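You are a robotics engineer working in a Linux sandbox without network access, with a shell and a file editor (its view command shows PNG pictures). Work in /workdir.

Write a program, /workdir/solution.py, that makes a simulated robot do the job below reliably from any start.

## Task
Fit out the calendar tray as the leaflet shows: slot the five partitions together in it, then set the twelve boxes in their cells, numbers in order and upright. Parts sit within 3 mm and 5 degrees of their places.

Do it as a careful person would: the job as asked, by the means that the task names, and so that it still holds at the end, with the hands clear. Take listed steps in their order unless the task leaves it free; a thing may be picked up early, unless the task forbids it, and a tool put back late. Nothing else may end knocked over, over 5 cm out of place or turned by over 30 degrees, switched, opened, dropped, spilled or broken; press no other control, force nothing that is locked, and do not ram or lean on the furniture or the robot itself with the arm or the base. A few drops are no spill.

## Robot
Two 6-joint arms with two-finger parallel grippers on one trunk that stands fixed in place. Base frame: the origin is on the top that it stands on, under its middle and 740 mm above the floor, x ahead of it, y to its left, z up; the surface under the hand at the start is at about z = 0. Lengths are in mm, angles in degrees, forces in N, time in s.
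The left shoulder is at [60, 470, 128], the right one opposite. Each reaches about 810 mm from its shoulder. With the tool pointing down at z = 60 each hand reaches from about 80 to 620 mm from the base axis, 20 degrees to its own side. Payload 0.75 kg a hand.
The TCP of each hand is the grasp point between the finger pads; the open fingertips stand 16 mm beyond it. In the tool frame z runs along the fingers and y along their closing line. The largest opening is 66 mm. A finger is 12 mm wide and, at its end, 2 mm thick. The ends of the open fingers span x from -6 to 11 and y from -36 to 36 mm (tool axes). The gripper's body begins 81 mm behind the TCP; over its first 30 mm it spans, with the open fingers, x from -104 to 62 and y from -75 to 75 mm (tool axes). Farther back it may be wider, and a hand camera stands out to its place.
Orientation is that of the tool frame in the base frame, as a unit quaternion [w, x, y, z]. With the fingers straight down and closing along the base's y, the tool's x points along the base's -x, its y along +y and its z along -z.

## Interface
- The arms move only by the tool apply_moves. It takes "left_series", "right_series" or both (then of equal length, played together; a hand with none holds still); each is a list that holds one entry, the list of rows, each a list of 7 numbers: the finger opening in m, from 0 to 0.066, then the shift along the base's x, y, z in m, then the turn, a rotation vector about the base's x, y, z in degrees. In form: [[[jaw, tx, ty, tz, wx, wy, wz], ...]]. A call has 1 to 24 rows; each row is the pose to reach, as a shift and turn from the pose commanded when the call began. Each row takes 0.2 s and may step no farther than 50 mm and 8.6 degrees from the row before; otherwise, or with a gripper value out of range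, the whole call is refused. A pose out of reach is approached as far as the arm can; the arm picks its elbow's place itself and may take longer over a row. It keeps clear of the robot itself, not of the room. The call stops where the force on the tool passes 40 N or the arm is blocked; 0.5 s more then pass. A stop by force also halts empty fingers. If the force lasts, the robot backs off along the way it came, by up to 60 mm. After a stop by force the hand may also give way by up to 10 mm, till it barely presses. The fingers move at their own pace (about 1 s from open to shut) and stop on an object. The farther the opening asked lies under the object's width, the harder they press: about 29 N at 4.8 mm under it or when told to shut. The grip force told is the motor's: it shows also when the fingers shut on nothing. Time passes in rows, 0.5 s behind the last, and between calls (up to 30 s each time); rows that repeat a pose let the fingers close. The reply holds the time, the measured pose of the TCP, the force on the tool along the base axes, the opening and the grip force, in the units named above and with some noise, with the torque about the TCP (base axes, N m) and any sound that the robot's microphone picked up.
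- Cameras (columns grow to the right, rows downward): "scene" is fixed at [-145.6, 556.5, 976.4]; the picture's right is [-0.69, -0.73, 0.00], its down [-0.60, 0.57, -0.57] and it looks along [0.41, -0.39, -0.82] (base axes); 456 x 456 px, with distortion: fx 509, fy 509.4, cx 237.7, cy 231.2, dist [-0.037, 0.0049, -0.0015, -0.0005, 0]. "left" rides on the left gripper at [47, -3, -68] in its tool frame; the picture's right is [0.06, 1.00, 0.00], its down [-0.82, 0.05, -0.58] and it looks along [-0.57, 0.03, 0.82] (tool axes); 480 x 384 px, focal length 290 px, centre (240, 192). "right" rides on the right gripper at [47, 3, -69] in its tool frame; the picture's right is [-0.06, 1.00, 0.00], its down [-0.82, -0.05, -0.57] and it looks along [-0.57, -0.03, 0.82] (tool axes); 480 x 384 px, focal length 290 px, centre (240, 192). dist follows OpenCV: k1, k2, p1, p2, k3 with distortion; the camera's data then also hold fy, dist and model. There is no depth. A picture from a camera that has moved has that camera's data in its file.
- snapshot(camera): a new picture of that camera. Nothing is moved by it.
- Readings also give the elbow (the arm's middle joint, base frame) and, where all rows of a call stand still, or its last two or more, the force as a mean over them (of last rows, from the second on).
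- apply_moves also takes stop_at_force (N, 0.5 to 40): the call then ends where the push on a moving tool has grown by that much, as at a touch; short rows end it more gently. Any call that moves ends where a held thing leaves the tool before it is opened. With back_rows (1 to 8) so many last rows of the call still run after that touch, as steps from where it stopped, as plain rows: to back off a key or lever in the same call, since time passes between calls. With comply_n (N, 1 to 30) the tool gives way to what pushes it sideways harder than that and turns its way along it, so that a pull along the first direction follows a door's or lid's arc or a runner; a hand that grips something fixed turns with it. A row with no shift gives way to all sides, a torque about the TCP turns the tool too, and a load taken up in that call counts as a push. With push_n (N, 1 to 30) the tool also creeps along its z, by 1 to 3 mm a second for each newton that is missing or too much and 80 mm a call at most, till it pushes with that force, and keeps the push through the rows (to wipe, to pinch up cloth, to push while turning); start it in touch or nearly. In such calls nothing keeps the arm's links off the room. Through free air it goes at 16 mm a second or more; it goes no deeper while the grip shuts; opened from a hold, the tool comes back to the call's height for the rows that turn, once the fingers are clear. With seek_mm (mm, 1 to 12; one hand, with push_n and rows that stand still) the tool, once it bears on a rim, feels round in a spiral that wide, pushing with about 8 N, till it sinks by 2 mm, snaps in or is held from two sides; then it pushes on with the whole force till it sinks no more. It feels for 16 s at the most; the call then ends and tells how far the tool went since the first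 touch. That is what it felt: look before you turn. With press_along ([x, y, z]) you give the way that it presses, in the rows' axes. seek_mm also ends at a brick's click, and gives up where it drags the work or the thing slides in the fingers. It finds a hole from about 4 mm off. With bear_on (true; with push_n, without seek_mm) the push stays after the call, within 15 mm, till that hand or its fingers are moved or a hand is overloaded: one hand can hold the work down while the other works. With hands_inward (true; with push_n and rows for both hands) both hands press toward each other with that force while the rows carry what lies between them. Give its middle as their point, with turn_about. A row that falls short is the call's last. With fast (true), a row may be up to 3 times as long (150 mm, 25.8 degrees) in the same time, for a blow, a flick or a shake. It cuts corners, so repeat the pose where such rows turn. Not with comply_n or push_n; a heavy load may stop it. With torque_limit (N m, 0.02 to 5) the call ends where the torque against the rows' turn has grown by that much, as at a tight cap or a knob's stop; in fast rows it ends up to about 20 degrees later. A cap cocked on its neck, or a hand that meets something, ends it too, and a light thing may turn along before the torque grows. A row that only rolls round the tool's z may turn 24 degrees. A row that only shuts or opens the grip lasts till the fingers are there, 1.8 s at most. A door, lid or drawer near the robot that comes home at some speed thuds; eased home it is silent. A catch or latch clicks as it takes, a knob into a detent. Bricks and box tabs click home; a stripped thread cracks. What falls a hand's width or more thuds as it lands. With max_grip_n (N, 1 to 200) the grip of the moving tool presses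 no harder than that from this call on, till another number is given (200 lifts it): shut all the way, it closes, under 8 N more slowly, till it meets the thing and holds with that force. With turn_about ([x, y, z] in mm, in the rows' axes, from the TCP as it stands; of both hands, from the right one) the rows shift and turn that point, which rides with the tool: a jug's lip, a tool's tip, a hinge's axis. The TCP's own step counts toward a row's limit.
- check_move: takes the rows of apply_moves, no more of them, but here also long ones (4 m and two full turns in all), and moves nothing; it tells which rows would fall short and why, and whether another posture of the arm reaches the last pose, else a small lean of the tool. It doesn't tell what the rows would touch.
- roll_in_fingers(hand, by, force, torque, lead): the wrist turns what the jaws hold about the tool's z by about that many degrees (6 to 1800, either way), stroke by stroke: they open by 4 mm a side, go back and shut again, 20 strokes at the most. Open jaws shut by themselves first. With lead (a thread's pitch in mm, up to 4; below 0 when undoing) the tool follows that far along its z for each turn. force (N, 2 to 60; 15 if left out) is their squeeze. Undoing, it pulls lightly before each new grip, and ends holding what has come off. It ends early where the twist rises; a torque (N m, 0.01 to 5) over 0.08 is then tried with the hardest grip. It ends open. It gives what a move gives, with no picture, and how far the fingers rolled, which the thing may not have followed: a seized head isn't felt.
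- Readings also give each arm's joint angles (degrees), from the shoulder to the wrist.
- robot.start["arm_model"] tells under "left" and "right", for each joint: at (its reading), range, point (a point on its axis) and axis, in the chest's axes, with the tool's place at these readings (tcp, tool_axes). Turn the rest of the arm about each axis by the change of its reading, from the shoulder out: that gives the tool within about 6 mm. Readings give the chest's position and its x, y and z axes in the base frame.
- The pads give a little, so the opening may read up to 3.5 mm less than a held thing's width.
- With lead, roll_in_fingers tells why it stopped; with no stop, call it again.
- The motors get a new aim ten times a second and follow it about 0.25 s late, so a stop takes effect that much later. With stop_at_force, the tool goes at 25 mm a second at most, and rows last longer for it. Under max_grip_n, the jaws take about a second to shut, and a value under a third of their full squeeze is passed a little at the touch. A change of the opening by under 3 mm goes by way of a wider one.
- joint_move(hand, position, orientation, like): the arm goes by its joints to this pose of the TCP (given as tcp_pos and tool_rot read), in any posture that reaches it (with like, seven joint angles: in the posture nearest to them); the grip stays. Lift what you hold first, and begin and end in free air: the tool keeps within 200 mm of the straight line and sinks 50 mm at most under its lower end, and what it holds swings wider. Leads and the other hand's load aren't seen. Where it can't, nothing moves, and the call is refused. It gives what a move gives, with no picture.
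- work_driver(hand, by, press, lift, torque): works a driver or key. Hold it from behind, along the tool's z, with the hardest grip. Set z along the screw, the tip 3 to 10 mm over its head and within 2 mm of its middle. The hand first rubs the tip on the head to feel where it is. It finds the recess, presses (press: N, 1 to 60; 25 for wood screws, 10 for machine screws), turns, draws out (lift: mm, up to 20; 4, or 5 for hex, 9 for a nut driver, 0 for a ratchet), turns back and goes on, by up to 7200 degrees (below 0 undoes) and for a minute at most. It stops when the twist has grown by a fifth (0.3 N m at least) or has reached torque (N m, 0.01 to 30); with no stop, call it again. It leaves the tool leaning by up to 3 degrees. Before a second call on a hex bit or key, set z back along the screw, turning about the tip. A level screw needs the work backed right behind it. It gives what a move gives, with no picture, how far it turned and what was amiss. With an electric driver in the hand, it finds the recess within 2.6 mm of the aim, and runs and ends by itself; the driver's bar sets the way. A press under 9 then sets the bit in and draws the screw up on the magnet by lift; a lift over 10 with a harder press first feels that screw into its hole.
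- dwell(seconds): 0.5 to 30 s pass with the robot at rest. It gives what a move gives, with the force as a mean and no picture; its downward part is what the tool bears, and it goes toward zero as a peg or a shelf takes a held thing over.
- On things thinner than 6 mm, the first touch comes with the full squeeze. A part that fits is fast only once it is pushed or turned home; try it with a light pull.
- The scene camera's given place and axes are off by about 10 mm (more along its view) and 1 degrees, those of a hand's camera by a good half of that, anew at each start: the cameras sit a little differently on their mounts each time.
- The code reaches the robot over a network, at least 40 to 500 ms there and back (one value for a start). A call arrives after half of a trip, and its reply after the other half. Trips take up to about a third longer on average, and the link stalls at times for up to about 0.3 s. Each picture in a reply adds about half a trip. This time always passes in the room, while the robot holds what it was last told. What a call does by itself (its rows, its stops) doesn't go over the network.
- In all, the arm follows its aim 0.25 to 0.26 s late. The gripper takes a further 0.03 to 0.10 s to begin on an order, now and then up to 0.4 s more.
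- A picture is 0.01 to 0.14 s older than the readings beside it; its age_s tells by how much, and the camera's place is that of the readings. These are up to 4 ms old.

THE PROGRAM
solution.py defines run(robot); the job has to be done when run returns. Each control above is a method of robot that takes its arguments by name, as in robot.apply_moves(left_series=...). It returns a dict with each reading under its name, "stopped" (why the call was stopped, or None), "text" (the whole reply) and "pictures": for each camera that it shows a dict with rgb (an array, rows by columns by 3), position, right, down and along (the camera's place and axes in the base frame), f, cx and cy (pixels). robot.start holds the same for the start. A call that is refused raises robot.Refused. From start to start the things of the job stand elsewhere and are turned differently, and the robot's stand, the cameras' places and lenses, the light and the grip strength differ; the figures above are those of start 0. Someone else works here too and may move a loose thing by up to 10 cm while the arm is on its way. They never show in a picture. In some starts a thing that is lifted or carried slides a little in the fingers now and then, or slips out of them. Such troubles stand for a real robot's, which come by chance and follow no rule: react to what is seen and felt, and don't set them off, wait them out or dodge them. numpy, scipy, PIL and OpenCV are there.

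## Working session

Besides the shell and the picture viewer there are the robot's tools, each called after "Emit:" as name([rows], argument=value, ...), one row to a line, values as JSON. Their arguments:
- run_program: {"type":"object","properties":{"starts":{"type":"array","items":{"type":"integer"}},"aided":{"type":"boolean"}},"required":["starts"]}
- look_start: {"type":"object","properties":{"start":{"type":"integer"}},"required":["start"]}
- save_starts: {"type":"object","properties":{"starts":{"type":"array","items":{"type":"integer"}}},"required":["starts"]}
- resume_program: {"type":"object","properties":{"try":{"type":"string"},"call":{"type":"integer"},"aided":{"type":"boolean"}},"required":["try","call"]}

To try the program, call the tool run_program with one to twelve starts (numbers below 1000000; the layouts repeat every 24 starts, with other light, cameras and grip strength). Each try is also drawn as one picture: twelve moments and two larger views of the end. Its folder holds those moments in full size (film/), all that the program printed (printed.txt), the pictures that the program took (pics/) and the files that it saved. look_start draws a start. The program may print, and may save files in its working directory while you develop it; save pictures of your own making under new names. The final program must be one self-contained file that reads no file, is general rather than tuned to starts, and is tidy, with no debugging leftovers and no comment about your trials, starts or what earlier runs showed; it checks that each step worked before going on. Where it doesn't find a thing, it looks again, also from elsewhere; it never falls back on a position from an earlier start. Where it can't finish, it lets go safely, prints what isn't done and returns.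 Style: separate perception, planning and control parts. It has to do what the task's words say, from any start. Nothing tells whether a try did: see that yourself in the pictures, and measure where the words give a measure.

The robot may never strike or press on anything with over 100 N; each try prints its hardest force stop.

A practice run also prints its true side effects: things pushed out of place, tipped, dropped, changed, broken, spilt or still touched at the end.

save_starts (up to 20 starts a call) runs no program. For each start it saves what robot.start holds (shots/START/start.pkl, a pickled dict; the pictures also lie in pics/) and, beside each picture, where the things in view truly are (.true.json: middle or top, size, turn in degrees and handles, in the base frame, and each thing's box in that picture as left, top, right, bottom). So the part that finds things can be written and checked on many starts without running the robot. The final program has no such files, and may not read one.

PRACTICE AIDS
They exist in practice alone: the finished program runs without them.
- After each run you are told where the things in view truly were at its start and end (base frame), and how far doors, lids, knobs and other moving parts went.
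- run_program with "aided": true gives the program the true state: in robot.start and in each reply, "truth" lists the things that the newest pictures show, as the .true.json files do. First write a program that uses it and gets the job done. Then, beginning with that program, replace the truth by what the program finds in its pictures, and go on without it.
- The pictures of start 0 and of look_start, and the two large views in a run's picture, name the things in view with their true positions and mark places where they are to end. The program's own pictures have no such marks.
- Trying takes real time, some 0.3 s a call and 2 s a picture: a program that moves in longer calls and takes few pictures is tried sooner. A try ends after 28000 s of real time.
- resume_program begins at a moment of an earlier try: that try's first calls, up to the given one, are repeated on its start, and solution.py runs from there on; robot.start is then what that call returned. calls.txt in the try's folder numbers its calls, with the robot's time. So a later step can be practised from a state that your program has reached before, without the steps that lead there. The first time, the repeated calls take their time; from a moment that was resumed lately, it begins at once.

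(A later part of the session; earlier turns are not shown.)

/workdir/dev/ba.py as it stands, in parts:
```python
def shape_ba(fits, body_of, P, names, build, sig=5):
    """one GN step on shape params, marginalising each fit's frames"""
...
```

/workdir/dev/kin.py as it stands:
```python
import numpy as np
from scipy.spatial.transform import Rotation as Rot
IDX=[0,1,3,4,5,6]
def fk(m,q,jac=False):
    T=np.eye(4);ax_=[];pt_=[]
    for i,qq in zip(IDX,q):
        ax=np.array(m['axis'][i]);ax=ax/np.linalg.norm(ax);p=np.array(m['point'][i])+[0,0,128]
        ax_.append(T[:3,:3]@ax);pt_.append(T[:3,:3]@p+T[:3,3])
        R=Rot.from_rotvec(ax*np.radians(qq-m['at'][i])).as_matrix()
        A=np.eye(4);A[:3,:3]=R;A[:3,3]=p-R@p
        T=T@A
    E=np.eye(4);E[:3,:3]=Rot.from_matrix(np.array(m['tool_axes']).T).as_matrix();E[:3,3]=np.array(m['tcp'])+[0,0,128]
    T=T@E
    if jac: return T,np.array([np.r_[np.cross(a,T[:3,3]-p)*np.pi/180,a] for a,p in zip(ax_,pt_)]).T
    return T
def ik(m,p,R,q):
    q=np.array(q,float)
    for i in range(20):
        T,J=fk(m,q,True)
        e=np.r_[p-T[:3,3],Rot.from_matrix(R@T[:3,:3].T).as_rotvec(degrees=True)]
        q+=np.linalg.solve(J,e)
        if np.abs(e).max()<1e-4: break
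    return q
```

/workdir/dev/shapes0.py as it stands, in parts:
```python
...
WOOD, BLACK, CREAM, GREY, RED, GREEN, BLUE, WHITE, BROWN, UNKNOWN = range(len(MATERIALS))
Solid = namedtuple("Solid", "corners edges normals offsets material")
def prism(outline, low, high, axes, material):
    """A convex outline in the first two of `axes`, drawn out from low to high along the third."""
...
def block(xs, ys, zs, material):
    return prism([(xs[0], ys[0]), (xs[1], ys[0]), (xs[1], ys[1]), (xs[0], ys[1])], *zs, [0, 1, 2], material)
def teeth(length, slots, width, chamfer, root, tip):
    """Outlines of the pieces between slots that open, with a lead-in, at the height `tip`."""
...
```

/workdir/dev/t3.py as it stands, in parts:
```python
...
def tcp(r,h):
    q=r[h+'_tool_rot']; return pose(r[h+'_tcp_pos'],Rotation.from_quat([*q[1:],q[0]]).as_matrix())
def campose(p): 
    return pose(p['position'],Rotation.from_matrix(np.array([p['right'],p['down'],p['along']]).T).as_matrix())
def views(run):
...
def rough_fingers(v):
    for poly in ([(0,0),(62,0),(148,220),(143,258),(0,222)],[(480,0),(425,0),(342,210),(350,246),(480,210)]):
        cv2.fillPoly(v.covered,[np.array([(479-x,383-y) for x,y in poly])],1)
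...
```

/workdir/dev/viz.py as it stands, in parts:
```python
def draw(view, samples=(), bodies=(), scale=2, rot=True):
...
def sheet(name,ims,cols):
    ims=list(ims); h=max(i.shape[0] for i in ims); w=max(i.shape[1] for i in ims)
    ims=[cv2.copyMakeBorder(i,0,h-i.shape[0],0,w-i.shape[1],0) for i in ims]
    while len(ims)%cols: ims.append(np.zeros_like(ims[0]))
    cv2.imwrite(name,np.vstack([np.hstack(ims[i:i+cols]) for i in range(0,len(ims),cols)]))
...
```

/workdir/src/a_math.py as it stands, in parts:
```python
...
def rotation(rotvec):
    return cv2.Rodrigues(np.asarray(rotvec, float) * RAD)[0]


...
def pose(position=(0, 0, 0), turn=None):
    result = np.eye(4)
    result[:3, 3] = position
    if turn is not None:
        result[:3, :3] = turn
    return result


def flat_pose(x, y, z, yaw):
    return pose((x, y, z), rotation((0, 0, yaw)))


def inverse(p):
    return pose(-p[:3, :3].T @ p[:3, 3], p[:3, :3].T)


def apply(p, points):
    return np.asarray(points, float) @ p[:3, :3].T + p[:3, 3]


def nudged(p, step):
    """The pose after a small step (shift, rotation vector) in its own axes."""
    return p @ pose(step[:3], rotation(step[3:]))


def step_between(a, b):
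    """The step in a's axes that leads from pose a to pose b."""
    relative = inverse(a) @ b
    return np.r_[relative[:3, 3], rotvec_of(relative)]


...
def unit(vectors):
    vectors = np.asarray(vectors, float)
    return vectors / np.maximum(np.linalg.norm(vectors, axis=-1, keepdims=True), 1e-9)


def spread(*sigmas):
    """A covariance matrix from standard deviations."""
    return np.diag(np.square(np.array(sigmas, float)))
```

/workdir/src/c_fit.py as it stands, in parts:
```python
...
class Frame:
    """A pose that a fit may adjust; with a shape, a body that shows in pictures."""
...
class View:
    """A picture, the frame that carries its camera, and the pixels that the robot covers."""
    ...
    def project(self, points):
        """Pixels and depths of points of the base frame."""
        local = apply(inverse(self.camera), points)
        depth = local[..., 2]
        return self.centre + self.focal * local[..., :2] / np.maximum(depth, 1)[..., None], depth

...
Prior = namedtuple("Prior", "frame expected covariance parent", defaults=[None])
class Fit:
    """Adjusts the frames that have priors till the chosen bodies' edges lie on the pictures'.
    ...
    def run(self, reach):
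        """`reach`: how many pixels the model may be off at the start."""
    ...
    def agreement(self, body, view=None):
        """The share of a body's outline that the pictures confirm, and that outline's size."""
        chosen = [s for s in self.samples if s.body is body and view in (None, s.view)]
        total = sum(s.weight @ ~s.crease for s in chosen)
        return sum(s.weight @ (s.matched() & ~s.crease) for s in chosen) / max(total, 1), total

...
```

View /workdir/view/a.png

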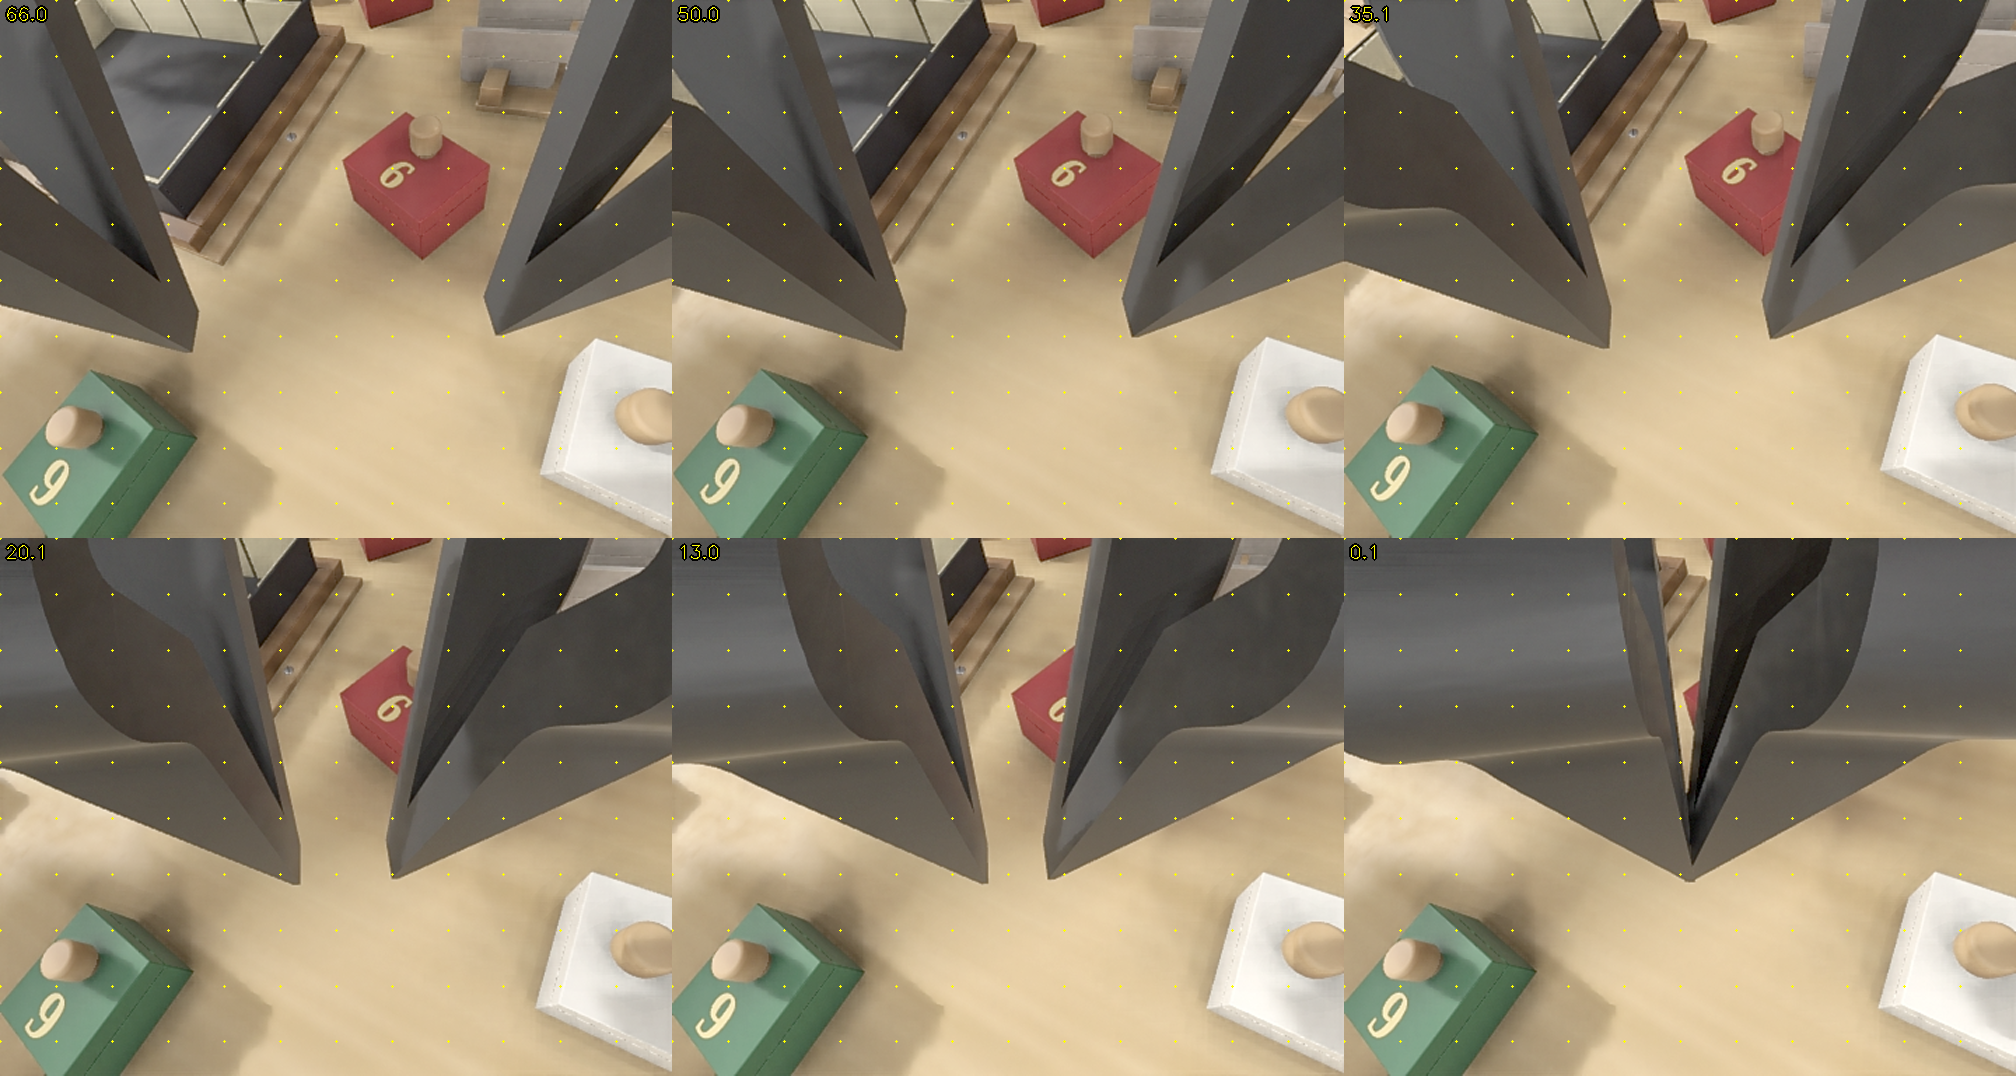

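```bash
cd /workdir; cat >> dev/shapes0.py <<'E'
def loft(lower, upper, material):
    """The convex solid between two flat rings of corners."""
    rings = np.array([lower, upper], float)
    following = np.roll(rings, -1, axis=1)
    edges = np.concatenate([np.stack([rings, following], 2).reshape(-1, 2, 3), rings.transpose(1, 0, 2)])
    sides = following[0] - rings[0]
    cap = np.cross(sides[0], sides[1])
    normals = unit(np.vstack([np.cross(sides, rings[1] - rings[0]), cap, cap]))
    anchors = np.vstack([rings[0], rings[:, 0]])
    normals *= np.sign(np.sum(normals * (anchors - rings.mean((0, 1))), 1))[:, None]
    return Solid(rings.reshape(-1, 3), edges, normals, np.sum(normals * anchors, 1), material)
FIN=dict(x0=-0.5,x1=10,z=14,t=1.5,b0=-11,b1=19,tb=14,gap=0,gapb=0)
def finger_shape(P,opening):
    S=[]
    for k in (-1,1):
        y=opening/2+P['gap']; yb=opening/2+P['gapb']
        S.append(loft([(P['x0'],k*y,P['z']),(P['x1'],k*y,P['z']),(P['x1'],k*(y+P['t']),P['z']),(P['x0'],k*(y+P['t']),P['z'])],
                      [(P['b0'],k*yb,-50),(P['b1'],k*yb,-50),(P['b1'],k*(yb+P['tb']),-50),(P['b0'],k*(yb+P['tb']),-50)],BLACK))
    return S
E
cat > dev/t6.py <<'E'
__name__='x'
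exec(open('dev/t3.py').read());exec(open('dev/ba.py').read())
import glob
def nominal(v):
    v.nom=v.mount.copy(); v.carrier.pose=pose((0,0,500),np.diag([-1,1,-1.]))@v.mount; v.nomw=v.carrier.pose.copy(); v.mount=np.eye(4)
H=pose((0,0,500),np.diag([-1,1,-1.]))
groups=[]
V=views('005_start0')[15:20]
for v in V: nominal(v); v.carrier=V[0].carrier; v.covered[:20]=1
for v in V[2:]: v.covered[:185,:]=0; v.covered[383-185:,:130]=1; v.covered[383-185:,350:]=1
groups.append(V)
for s in range(24):
    r=pickle.load(open(f'shots/{s}/start.pkl','rb'))
    for c in ('left','right'):
        p=r['pictures'][c];T=tcp(r,c); v=View(p,Frame(T),inverse(T)@campose(p)); v.opening=r[c+'_opening']; nominal(v); groups.append([v])
def fit(g,reach):
    bs=[Frame(H,finger_shape(FIN,v.opening)) for v in g]
    for b,v in zip(bs,g): b.op=v.opening
    return Fit([(v,b,[b]) for v,b in zip(g,bs)],[Prior(g[0].carrier,g[0].nomw,spread(3,3,3,.5,.5,.5))]).run(reach)
names=['x0','x1','z','t','b0','b1','tb','gapb']
# hand-picked corner points first
from scipy.optimize import least_squares
for it in range(8):
    fits=[fit(g,40 if it<4 else 4) for g in groups]
    ag=np.array([np.mean([f.agreement(s.body)[0] for s in f.samples]) for f in fits])
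    print(np.round(np.percentile(ag,[0,25,50,100]),2))
    print(shape_ba(fits,lambda b:b.op,FIN,names,finger_shape)[0])
E_=np.array([step_between(g[0].nomw,g[0].carrier.pose) for g in groups]); print(E_.mean(0),E_.std(0)); print(E_[:7]); print(np.sqrt(np.diag(fits[3].covariance))*.5,np.sqrt(np.diag(fits[0].covariance))*.5)
sheet('view/a.png',[draw(s.view,[s],scale=1) for f in fits[:5] for s in f.samples],3)
E
python3 dev/t6.py
```

```text
[0.25 0.48 0.54 0.69]
{'x0': '-0.62+-0.22', 'x1': '9.36+-0.22', 'z': '14.24+-0.10', 't': '1.95+-0.05', 'b0': '-12.71+-0.24', 'b1': '18.54+-0.24', 'tb': '13.12+-0.19', 'gapb': '0.52+-0.07'}
[0.24 0.48 0.54 0.72]
{'x0': '-0.79+-0.22', 'x1': '8.86+-0.22', 'z': '14.62+-0.10', 't': '2.11+-0.05', 'b0': '-14.25+-0.25', 'b1': '19.24+-0.25', 'tb': '10.89+-0.24', 'gapb': '1.21+-0.07'}
[0.25 0.47 0.57 0.73]
{'x0': '-0.82+-0.22', 'x1': '8.64+-0.22', 'z': '14.90+-0.09', 't': '2.07+-0.05', 'b0': '-15.59+-0.24', 'b1': '19.63+-0.23', 'tb': '9.36+-0.15', 'gapb': '1.86+-0.06'}
[0.24 0.48 0.54 0.73]
{'x0': '-0.80+-0.22', 'x1': '8.70+-0.22', 'z': '15.72+-0.10', 't': '1.49+-0.07', 'b0': '-17.33+-0.24', 'b1': '20.32+-0.23', 'tb': '7.33+-0.14', 'gapb': '2.71+-0.07'}
[0.25 0.5  0.56 0.75]
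{'x0': '-0.75+-0.22', 'x1': '8.98+-0.22', 'z': '16.59+-0.10', 't': '0.71+-0.06', 'b0': '-18.96+-0.24', 'b1': '21.09+-0.23', 'tb': '5.32+-0.13', 'gapb': '3.52+-0.06'}
[0.23 0.51 0.57 0.78]
{'x0': '-0.69+-0.22', 'x1': '9.38+-0.22', 'z': '17.24+-0.09', 't': '-0.10+-0.11', 'b0': '-21.15+-0.24', 'b1': '21.63+-0.22', 'tb': '3.36+-0.12', 'gapb': '4.63+-0.06'}
[0.27 0.5  0.55 0.79]
{'x0': '-0.39+-0.24', 'x1': '9.01+-0.25', 'z': '18.97+-0.60', 't': '-0.10+-0.06', 'b0': '-22.15+-0.24', 'b1': '21.78+-0.22', 'tb': '2.59+-0.10', 'gapb': '5.15+-0.06'}
[0.27 0.51 0.55 0.79]
{'x0': '-0.48+-0.24', 'x1': '9.14+-0.25', 'z': '18.38+-0.57', 't': '-0.12+-0.04', 'b0': '-23.10+-0.24', 'b1': '21.72+-0.22', 'tb': '2.11+-0.09', 'gapb': '5.66+-0.06'}
[ 0.68 -0.83  1.1   0.04 -0.   -0.05] [2.54 3.4  5.18 0.34 0.33 0.35]
[[ 1.61 -1.84  3.78  0.17  0.16 -0.2 ]
 [-0.42 -1.83  0.91 -0.04  0.26 -0.24]
 [ 2.05 -2.15  3.44  0.01 -0.25 -0.04]
 [ 3.02  3.93  3.07 -0.05 -0.11 -0.33]
 [-2.25 -0.34  7.02  0.06 -0.66  0.61]
 [-1.97 -0.48  1.85  0.34  0.13 -0.08]
 [ 2.48 -0.25 -6.75 -0.04 -0.11  0.33]]
[0.19 0.1  0.08 0.07 0.1  0.07] [0.06 0.05 0.05 0.04 0.04 0.03]
```

View /workdir/view/a.png

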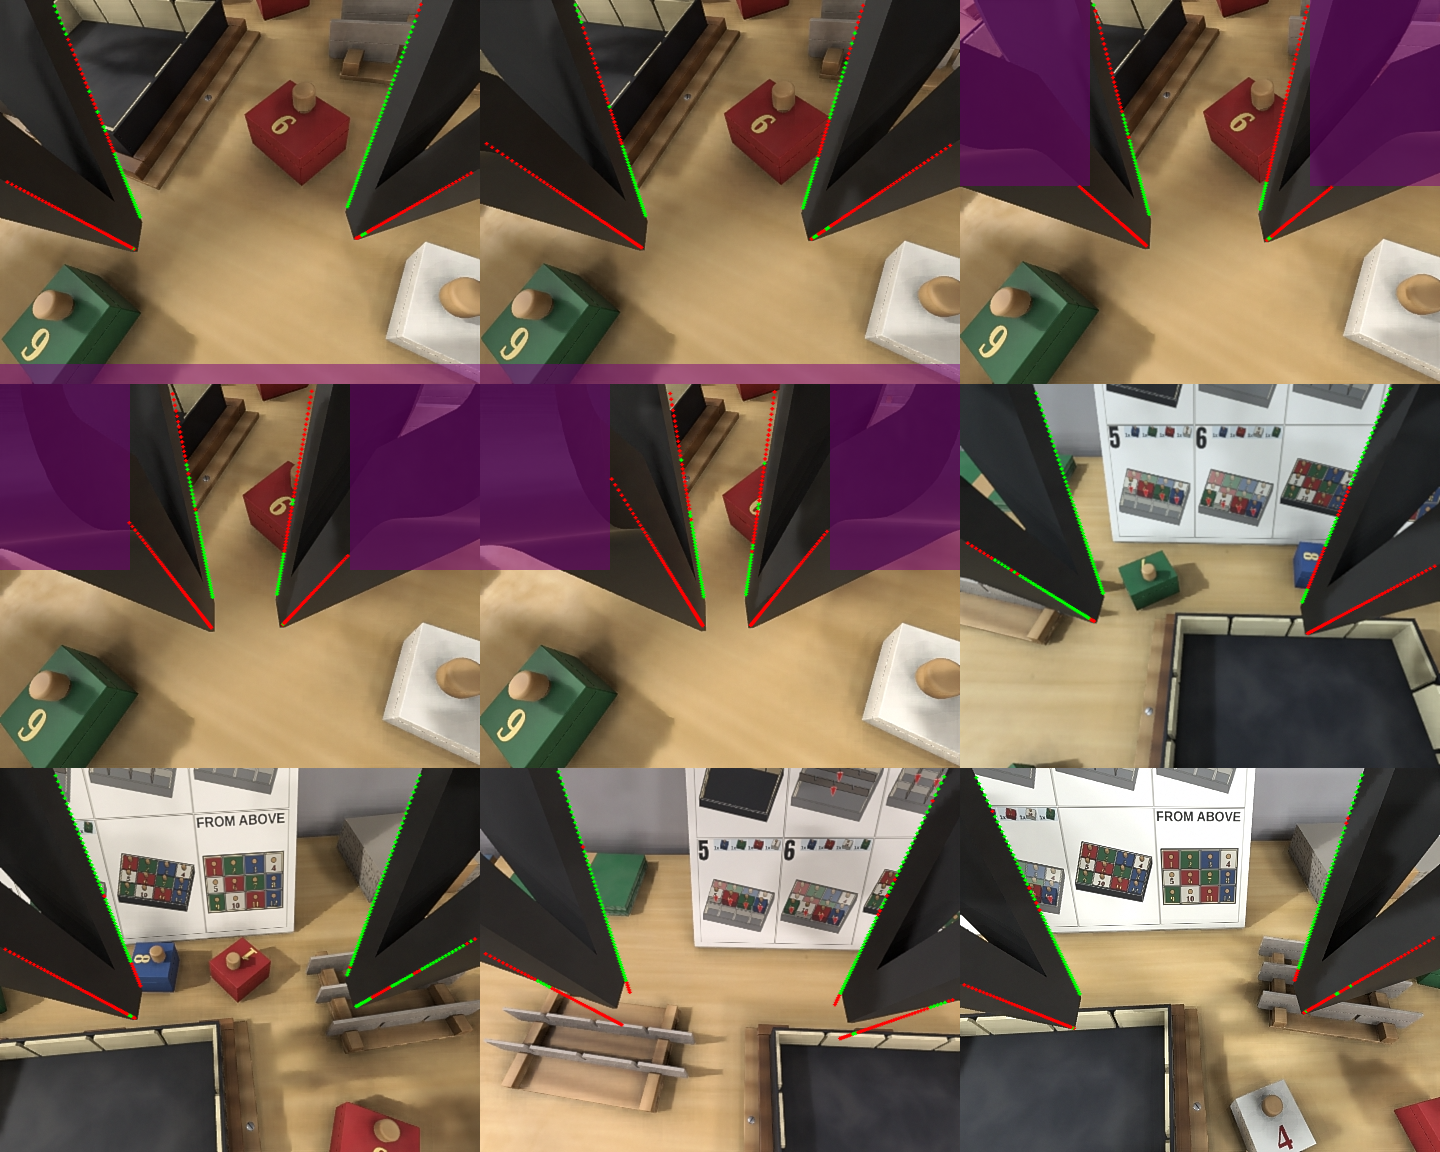

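```bash
cd /workdir; sed -i 's/b0=-11,b1=19,tb=14/b0=-11,b1=29,tb=19/' dev/shapes0.py; sed -i 's/; v.covered\[:20\]=1//' dev/t6.py; python3 dev/t6.py
```

```text
[0.32 0.61 0.67 0.85]
{'x0': '-0.94+-0.22', 'x1': '9.25+-0.22', 'z': '14.70+-0.07', 't': '2.05+-0.08', 'b0': '-13.95+-0.24', 'b1': '25.74+-0.22', 'tb': '20.24+-0.20', 'gapb': '0.84+-0.06'}
[0.37 0.71 0.76 0.95]
{'x0': '-0.95+-0.22', 'x1': '8.99+-0.22', 'z': '15.39+-0.07', 't': '2.08+-0.07', 'b0': '-16.28+-0.24', 'b1': '23.86+-0.22', 'tb': '22.76+-0.21', 'gapb': '2.08+-0.06'}
[0.37 0.77 0.83 0.99]
{'x0': '-0.96+-0.22', 'x1': '8.97+-0.22', 'z': '14.92+-0.07', 't': '1.88+-0.06', 'b0': '-18.63+-0.24', 'b1': '22.72+-0.22', 'tb': '24.13+-0.18', 'gapb': '3.39+-0.06'}
[0.39 0.77 0.84 1.  ]
{'x0': '-0.97+-0.22', 'x1': '8.98+-0.22', 'z': '14.39+-0.08', 't': '1.80+-0.06', 'b0': '-20.54+-0.24', 'b1': '22.22+-0.22', 'tb': '24.15+-0.19', 'gapb': '4.47+-0.06'}
[0.39 0.77 0.85 1.  ]
{'x0': '-0.99+-0.22', 'x1': '8.96+-0.22', 'z': '14.06+-0.07', 't': '1.79+-0.06', 'b0': '-22.14+-0.23', 'b1': '21.98+-0.22', 'tb': '23.73+-0.19', 'gapb': '5.36+-0.05'}
[0.39 0.77 0.85 0.99]
{'x0': '-1.02+-0.22', 'x1': '8.94+-0.22', 'z': '13.88+-0.07', 't': '1.78+-0.06', 'b0': '-23.23+-0.22', 'b1': '21.79+-0.22', 'tb': '23.56+-0.19', 'gapb': '5.94+-0.04'}
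[0.39 0.78 0.86 0.99]
{'x0': '-1.02+-0.22', 'x1': '8.94+-0.22', 'z': '13.93+-0.07', 't': '1.78+-0.06', 'b0': '-23.61+-0.22', 'b1': '21.77+-0.22', 'tb': '23.46+-0.19', 'gapb': '6.14+-0.03'}
[0.39 0.78 0.85 0.99]
{'x0': '-1.01+-0.22', 'x1': '8.95+-0.22', 'z': '14.13+-0.07', 't': '1.78+-0.06', 'b0': '-23.73+-0.22', 'b1': '21.82+-0.22', 'tb': '23.49+-0.19', 'gapb': '6.18+-0.03'}
[ 0.54  1.43 -2.07 -0.09 -0.09 -0.  ] [2.87 3.55 6.81 0.33 0.34 0.31]
[[ 2.47  0.48  0.83  0.09 -0.32 -0.13]
 [ 0.22  0.33 -1.86 -0.15 -0.05  0.13]
 [ 2.1  -0.05  0.79 -0.09 -0.28 -0.2 ]
 [ 3.21 -0.13  6.71 -0.02 -0.19 -0.31]
 [-2.87  1.78  4.6   0.03 -0.32  0.35]
 [-2.41  1.72 -0.86  0.29  0.36 -0.07]
 [ 3.01  1.83 -9.65 -0.27 -0.35  0.35]]
[0.1  0.08 0.05 0.06 0.06 0.02] [0.04 0.03 0.04 0.03 0.03 0.01]
```

View /workdir/view/a.png

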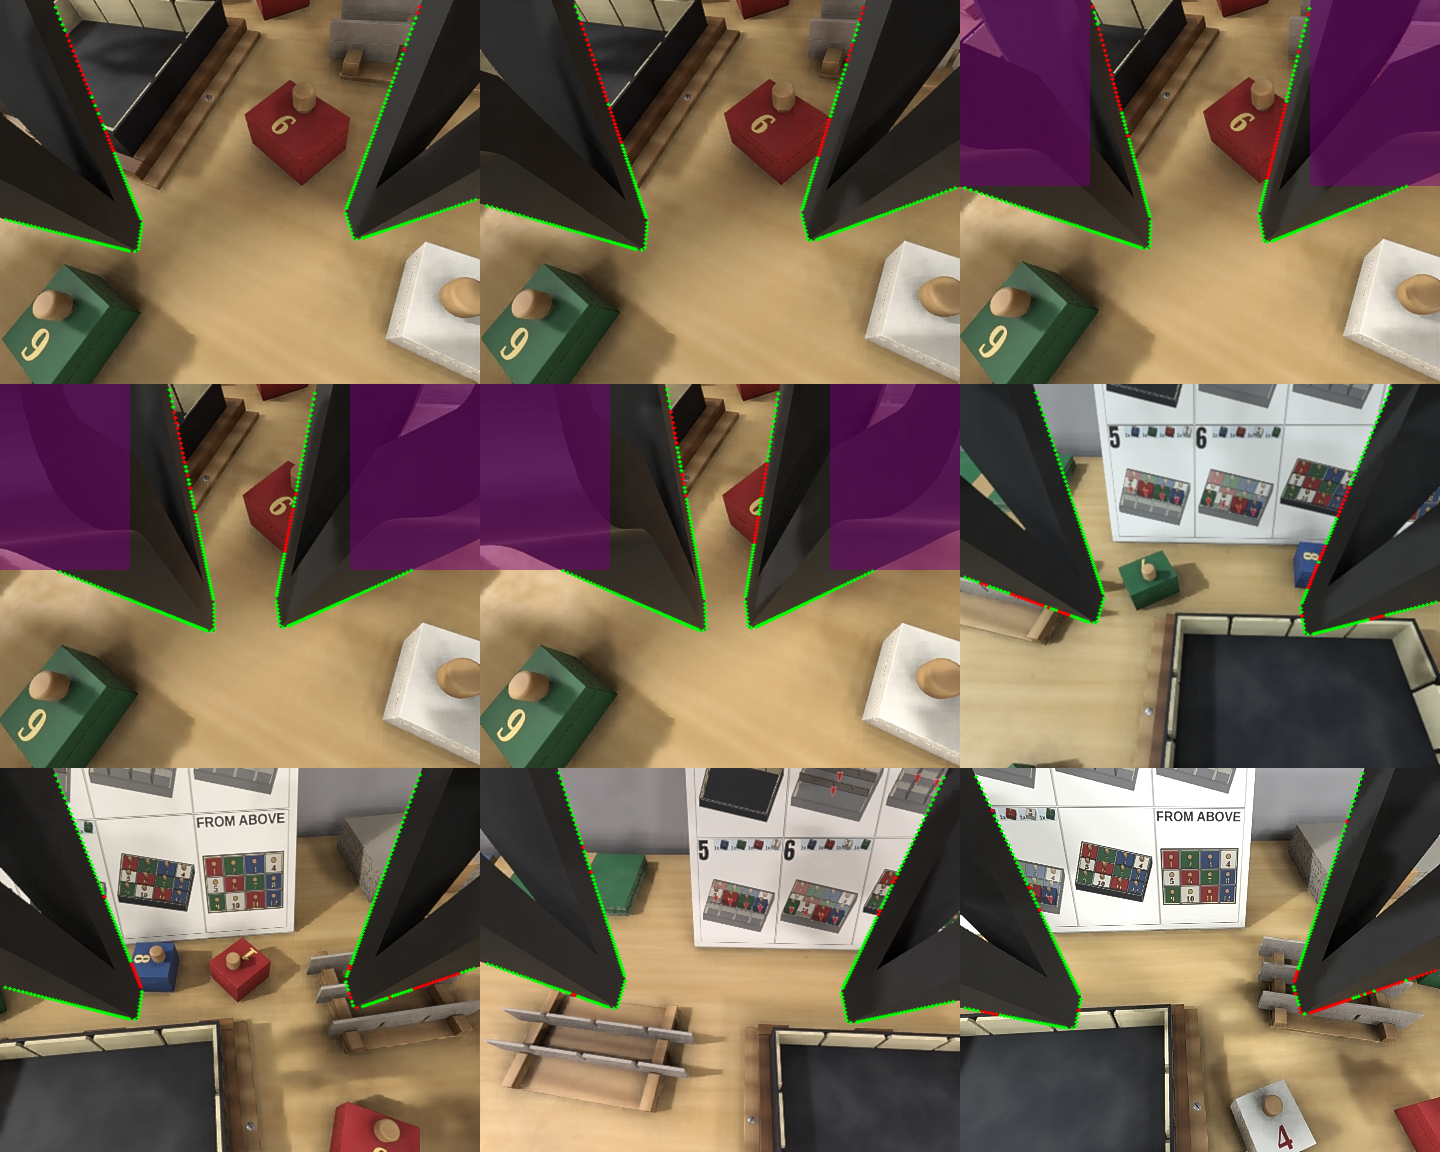

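```bash
cd /workdir; sed -i 's/^FIN=.*/FIN=dict(x0=-1,x1=9,z=15,t=1.8,b0=-23.7,b1=21.8,tb=23.5,gap=0,gapb=6.2)/' dev/shapes0.py; python3 - <<'E'
s=open('dev/t6.py').read()
s=s[:s.index('for it in range(8)')]+'''
def fit2(g):
    best=None
    for k in range(12):
        g[0].carrier.pose=nudged(g[0].nomw,np.r_[np.random.default_rng(k).normal(0,1,3)*[2.5,2.5,5]*(k>0),0,0,0])
        f=fit(g,30); a=np.mean([f.agreement(s.body)[0] for s in f.samples])
        if best is None or a>best[0]: best=(a,g[0].carrier.pose.copy(),k)
        if a>.8: break
    g[0].carrier.pose=best[1]; return best[0],best[2]
print([fit2(g)[1] for g in groups])
for it in range(5):
    fits=[fit(g,4) for g in groups]
    ag=np.array([np.mean([f.agreement(s.body)[0] for s in f.samples]) for f in fits])
    print(np.round(np.percentile(ag,[0,25,50,100]),2))
    print(shape_ba([f for f,a in zip(fits,ag) if a>.65],lambda b:b.op,FIN,names,finger_shape)[0])
E_=np.array([step_between(g[0].nomw,g[0].carrier.pose) for g in groups])[ag>.65]; print(E_.mean(0),E_.std(0),np.abs(E_).max(0)); print(E_[:3])
'''
open('dev/t6.py','w').write(s)
E
python3 dev/t6.py
```

```text
[0, 5, 0, 0, 2, 0, 0, 0, 9, 5, 4, 0, 0, 5, 0, 0, 9, 6, 0, 0, 2, 0, 4, 0, 0, 0, 0, 0, 0, 0, 0, 0, 1, 0, 0, 6, 2, 0, 0, 0, 0, 4, 0, 0, 11, 0, 4, 0, 0]
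[0.39 0.78 0.85 0.99]
{'x0': '-1.38+-0.22', 'x1': '8.61+-0.22', 'z': '14.86+-0.07', 't': '1.73+-0.06', 'b0': '-24.35+-0.22', 'b1': '21.51+-0.23', 'tb': '23.83+-0.20', 'gapb': '6.26+-0.03'}
[0.38 0.79 0.86 0.99]
{'x0': '-1.38+-0.22', 'x1': '8.58+-0.22', 'z': '14.98+-0.07', 't': '1.76+-0.06', 'b0': '-24.44+-0.23', 'b1': '21.58+-0.23', 'tb': '23.81+-0.20', 'gapb': '6.28+-0.03'}
[0.38 0.79 0.85 0.99]
{'x0': '-1.38+-0.22', 'x1': '8.58+-0.22', 'z': '15.13+-0.07', 't': '1.77+-0.06', 'b0': '-24.51+-0.22', 'b1': '21.61+-0.23', 'tb': '23.84+-0.20', 'gapb': '6.30+-0.03'}
[0.39 0.8  0.86 0.99]
{'x0': '-1.37+-0.22', 'x1': '8.59+-0.22', 'z': '15.23+-0.07', 't': '1.77+-0.06', 'b0': '-24.52+-0.23', 'b1': '21.64+-0.23', 'tb': '23.87+-0.20', 'gapb': '6.29+-0.03'}
[0.39 0.79 0.85 0.99]
{'x0': '-1.36+-0.22', 'x1': '8.59+-0.22', 'z': '15.38+-0.07', 't': '1.78+-0.06', 'b0': '-24.57+-0.23', 'b1': '21.68+-0.23', 'tb': '23.92+-0.20', 'gapb': '6.31+-0.03'}
[ 0.52  0.84 -1.25 -0.06 -0.07 -0.02] [2.88 3.51 6.59 0.33 0.33 0.3 ] [ 5.94  9.31 16.52  0.78  1.01  0.62]
[[ 2.49  0.06  2.08  0.11 -0.32 -0.13]
 [ 0.21 -0.06 -0.58 -0.1  -0.06  0.13]
 [ 2.14 -0.46  2.06 -0.06 -0.29 -0.2 ]]
```

```bash
cd /workdir; sed -i 's/^FIN=.*/FIN=dict(x0=-1.4,x1=8.6,z=16,t=1.8,b0=-24.7,b1=21.8,tb=24.1,gap=0,gapb=6.35)/; s/^TRAY=.*/TRAY=dict(a=106.5,b=75,lin=3,wall=3,floor=6,ltop=38,top=39.6,gw=3.9,c0=2,c1=3,gx=59,gy=23.5,bot=3)/' dev/shapes0.py; cat >> dev/shapes0.py <<'E'
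BOX=dict(h=35,lid=10,inset=0.3,grow=0,kr=6.5,ky=7,kz0=38,kz1=51)
SIZES={n:((44,54,54,44)[(n-1)%4],(48,42,48)[(n-1)//4]) for n in range(1,13)}
COL={1:RED,6:RED,11:RED,2:GREEN,7:GREEN,9:GREEN,3:BLUE,8:BLUE,12:BLUE,4:WHITE,5:WHITE,10:WHITE}
def box_shape(P,n):
    w,d=np.array(SIZES[n])/2+P['grow']; i=P['inset']
    ky=P['ky'] if SIZES[n][1]==48 else P.get('ky2',P['ky'])
    ring=[(P['kr']*np.cos(a),ky+P['kr']*np.sin(a)) for a in np.arange(24)*np.pi/12]
    return [block((-w,w),(-d,d),(P['h']-P['lid'],P['h']),COL[n]),block((-w+i,w-i),(-d+i,d-i),(0,P['h']-P['lid']),COL[n]),
            prism(ring,P['kz0'],P['kz1'],[0,1,2],WOOD)]
PART=dict(t=3,sw=3.9,c0=2,c1=3,mid=16,h=32,L=218,l=155)
def part_shape(P,long):
    L=P['L'] if long else P['l']; t=P['t']/2; h=P['h']
    if long: return [block((-L/2,L/2),(-t,t),(0,P['mid']),GREY)]+[prism(o,-t,t,[0,2,1],GREY) for o in teeth(L,(-59,0,59),P['sw'],(P['c0'],P['c1']),P['mid'],h)]
    return [block((-L/2,L/2),(-t,t),(h-P['mid'],h),GREY)]+[prism(o,-t,t,[0,2,1],GREY) for o in teeth(L,(-23.5,23.5),P['sw'],(P['c0'],P['c1']),h-P['mid'],0)]
E
cat > dev/t7.py <<'E'
__name__='x'
exec(open('dev/t3.py').read());exec(open('dev/ba.py').read())
V=views('004_start0')+views('005_start0')
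truth={1:(474,-67,38),4:(226,-267,1),6:(302,-155,-115),8:(485,26,174),9:(131,-87,-97),7:(461,219,120)}
BOX['ky2']=7
items=[]
for i,n in [(22,8),(22,1),(23,1),(7,8),(2,8),(2,1),(24,6),(25,6),(26,6),(33,6),(33,9),(40,4),(41,4),(42,4),(43,4),(42,6),(45,6),(44,6),(10,8),(10,1),(11,7)]:
    v=V[i]; rough_fingers(v)
    v.carrier.pose=pose(v.read[:3,3]+[5,-2,-7],rotation([1.2,.4,-2.2])@v.read[:3,:3])
    x,y,yaw=truth[n]; p0=flat_pose(x,y,0,yaw); b=Frame(p0,box_shape(BOX,n)); b.n=n
    f=Fit([(v,b,[b])],[Prior(b,p0,spread(6,6,3,1.5,1.5,3))]).run(40)
    print(i,n,np.round(f.agreement(b),2),step_between(p0,b.pose))
    if f.agreement(b)[0]>.5: items.append((v,b,p0))
names=['h','inset','grow','ky','ky2','kr']
for it in range(6):
    fits=[]
    for v,b,p0 in items:
        b.shape=box_shape(BOX,b.n)
        fits.append(Fit([(v,b,[b])],[Prior(b,p0,spread(6,6,6,3,3,3))]).run(4))
    print(*shape_ba(fits,lambda b:b.n,BOX,names,box_shape))
ims=[]
for (v,b,p0),f in zip(items,fits):
    im=draw(v,f.samples,scale=3,rot=False); c=(v.project(apply(b.pose,[0,0,25]))[0]*3).astype(int)
    im=cv2.copyMakeBorder(im,250,250,250,250,0)[c[1]+50:c[1]+450,c[0]+50:c[0]+450][::-1,::-1]; ims.append(im)
sheet('view/a.png',ims[:15],5)
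E
python3 dev/t7.py
```

```text
22 8 [ 0.86 41.27] [-4.18  5.52 -3.99  0.12 -0.21 -0.74]
22 1 [ 0.88 46.92] [-1.17 -6.04 -4.05  0.69  1.15 -0.63]
23 1 [ 0.87 45.2 ] [-1.5  -6.08 -4.03  0.05  0.32 -0.27]
7 8 [ 0.87 54.28] [-2.8   7.83 -4.98 -0.32  0.11 -1.65]
2 8 [ 0.87 34.66] [-3.6   9.29 -3.31  0.77 -0.58 -0.92]
2 1 [ 0.9  33.02] [-3.77 -7.67 -3.08  1.03  0.39 -0.45]
24 6 [ 0.81 51.46] [-1.4   5.17 -3.54 -0.88  0.44  0.52]
25 6 [ 0.88 48.3 ] [-2.27  5.05 -2.73 -0.21  0.5   0.65]
26 6 [ 0.67 53.38] [-8.56  5.33  0.18 -0.2   1.51  0.38]
33 6 [ 0.95 40.59] [ 3.51  6.84 -3.76 -0.36 -0.18  0.74]
33 9 [ 0.85 42.78] [10.28  8.25  0.15 -1.92 -1.42  2.44]
40 4 [ 0.84 91.47] [ 4.1  -9.38 -2.17 -3.38  0.34 -0.88]
41 4 [ 0.72 93.53] [ 4.32 -7.63 -3.81 -1.27  0.83 -0.1 ]
42 4 [ 0.85 89.91] [ 6.1  -6.32 -4.24 -0.4   1.05  0.59]
43 4 [ 0.64 56.02] [ 5.73 -4.26 -3.76  0.24  0.16  0.51]
42 6 [ 0.84 49.44] [ 4.45  7.95 -4.21 -0.25 -0.51  1.1 ]
45 6 [  0.72 118.08] [ 3.99  7.9  -4.3  -0.01 -0.78  0.7 ]
44 6 [ 0.92 58.29] [ 1.43  9.93 -2.98  0.46 -0.55  0.74]
10 8 [ 0.95 16.61] [-2.37  6.6  -1.61 -0.74 -0.14 -0.52]
10 1 [ 0.92 24.49] [-2.11 -5.68 -4.09  1.18  0.72 -0.28]
11 7 [ 0.9  19.98] [-10.17  -2.26  -4.33   0.01  -0.13  -0.38]
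{'h': '35.06+-0.12', 'inset': '-0.03+-0.03', 'grow': '-0.21+-0.07', 'ky': '7.71+-0.08', 'ky2': '8.07+-0.11', 'kr': '6.54+-0.03'} [0.43 0.53 0.48 0.37 0.42 0.49 0.6  0.32 0.51 0.36 0.58 0.69 0.57 0.52 0.55 0.38 0.4  0.37 0.18 0.49 0.38]
{'h': '35.30+-0.11', 'inset': '-0.06+-0.02', 'grow': '-0.16+-0.07', 'ky': '8.64+-0.07', 'ky2': '8.73+-0.06', 'kr': '6.66+-0.03'} [0.4  0.47 0.45 0.46 0.3  0.46 0.33 0.22 0.33 0.38 0.49 0.59 0.45 0.43 0.37 0.44 0.54 0.46 0.27 0.42 0.31]
{'h': '35.32+-0.10', 'inset': '-0.05+-0.02', 'grow': '-0.10+-0.07', 'ky': '8.98+-0.06', 'ky2': '8.92+-0.06', 'kr': '6.71+-0.03'} [0.21 0.4  0.34 0.39 0.19 0.42 0.33 0.22 0.26 0.34 0.31 0.43 0.47 0.3  0.3  0.38 0.45 0.47 0.18 0.36 0.27]
{'h': '35.28+-0.10', 'inset': '-0.04+-0.03', 'grow': '-0.08+-0.07', 'ky': '9.01+-0.06', 'ky2': '8.95+-0.06', 'kr': '6.72+-0.03'} [0.22 0.37 0.32 0.38 0.18 0.41 0.32 0.22 0.24 0.32 0.25 0.44 0.45 0.29 0.3  0.37 0.44 0.48 0.16 0.36 0.26]
{'h': '35.26+-0.10', 'inset': '-0.04+-0.03', 'grow': '-0.08+-0.07', 'ky': '9.00+-0.06', 'ky2': '8.96+-0.06', 'kr': '6.72+-0.03'} [0.19 0.37 0.32 0.37 0.18 0.41 0.33 0.21 0.24 0.31 0.24 0.45 0.46 0.29 0.3  0.37 0.44 0.48 0.16 0.35 0.26]
{'h': '35.25+-0.10', 'inset': '-0.04+-0.03', 'grow': '-0.08+-0.07', 'ky': '9.00+-0.06', 'ky2': '8.97+-0.06', 'kr': '6.72+-0.03'} [0.19 0.37 0.32 0.37 0.18 0.41 0.33 0.21 0.24 0.31 0.25 0.45 0.46 0.29 0.3  0.36 0.44 0.48 0.15 0.36 0.26]
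```

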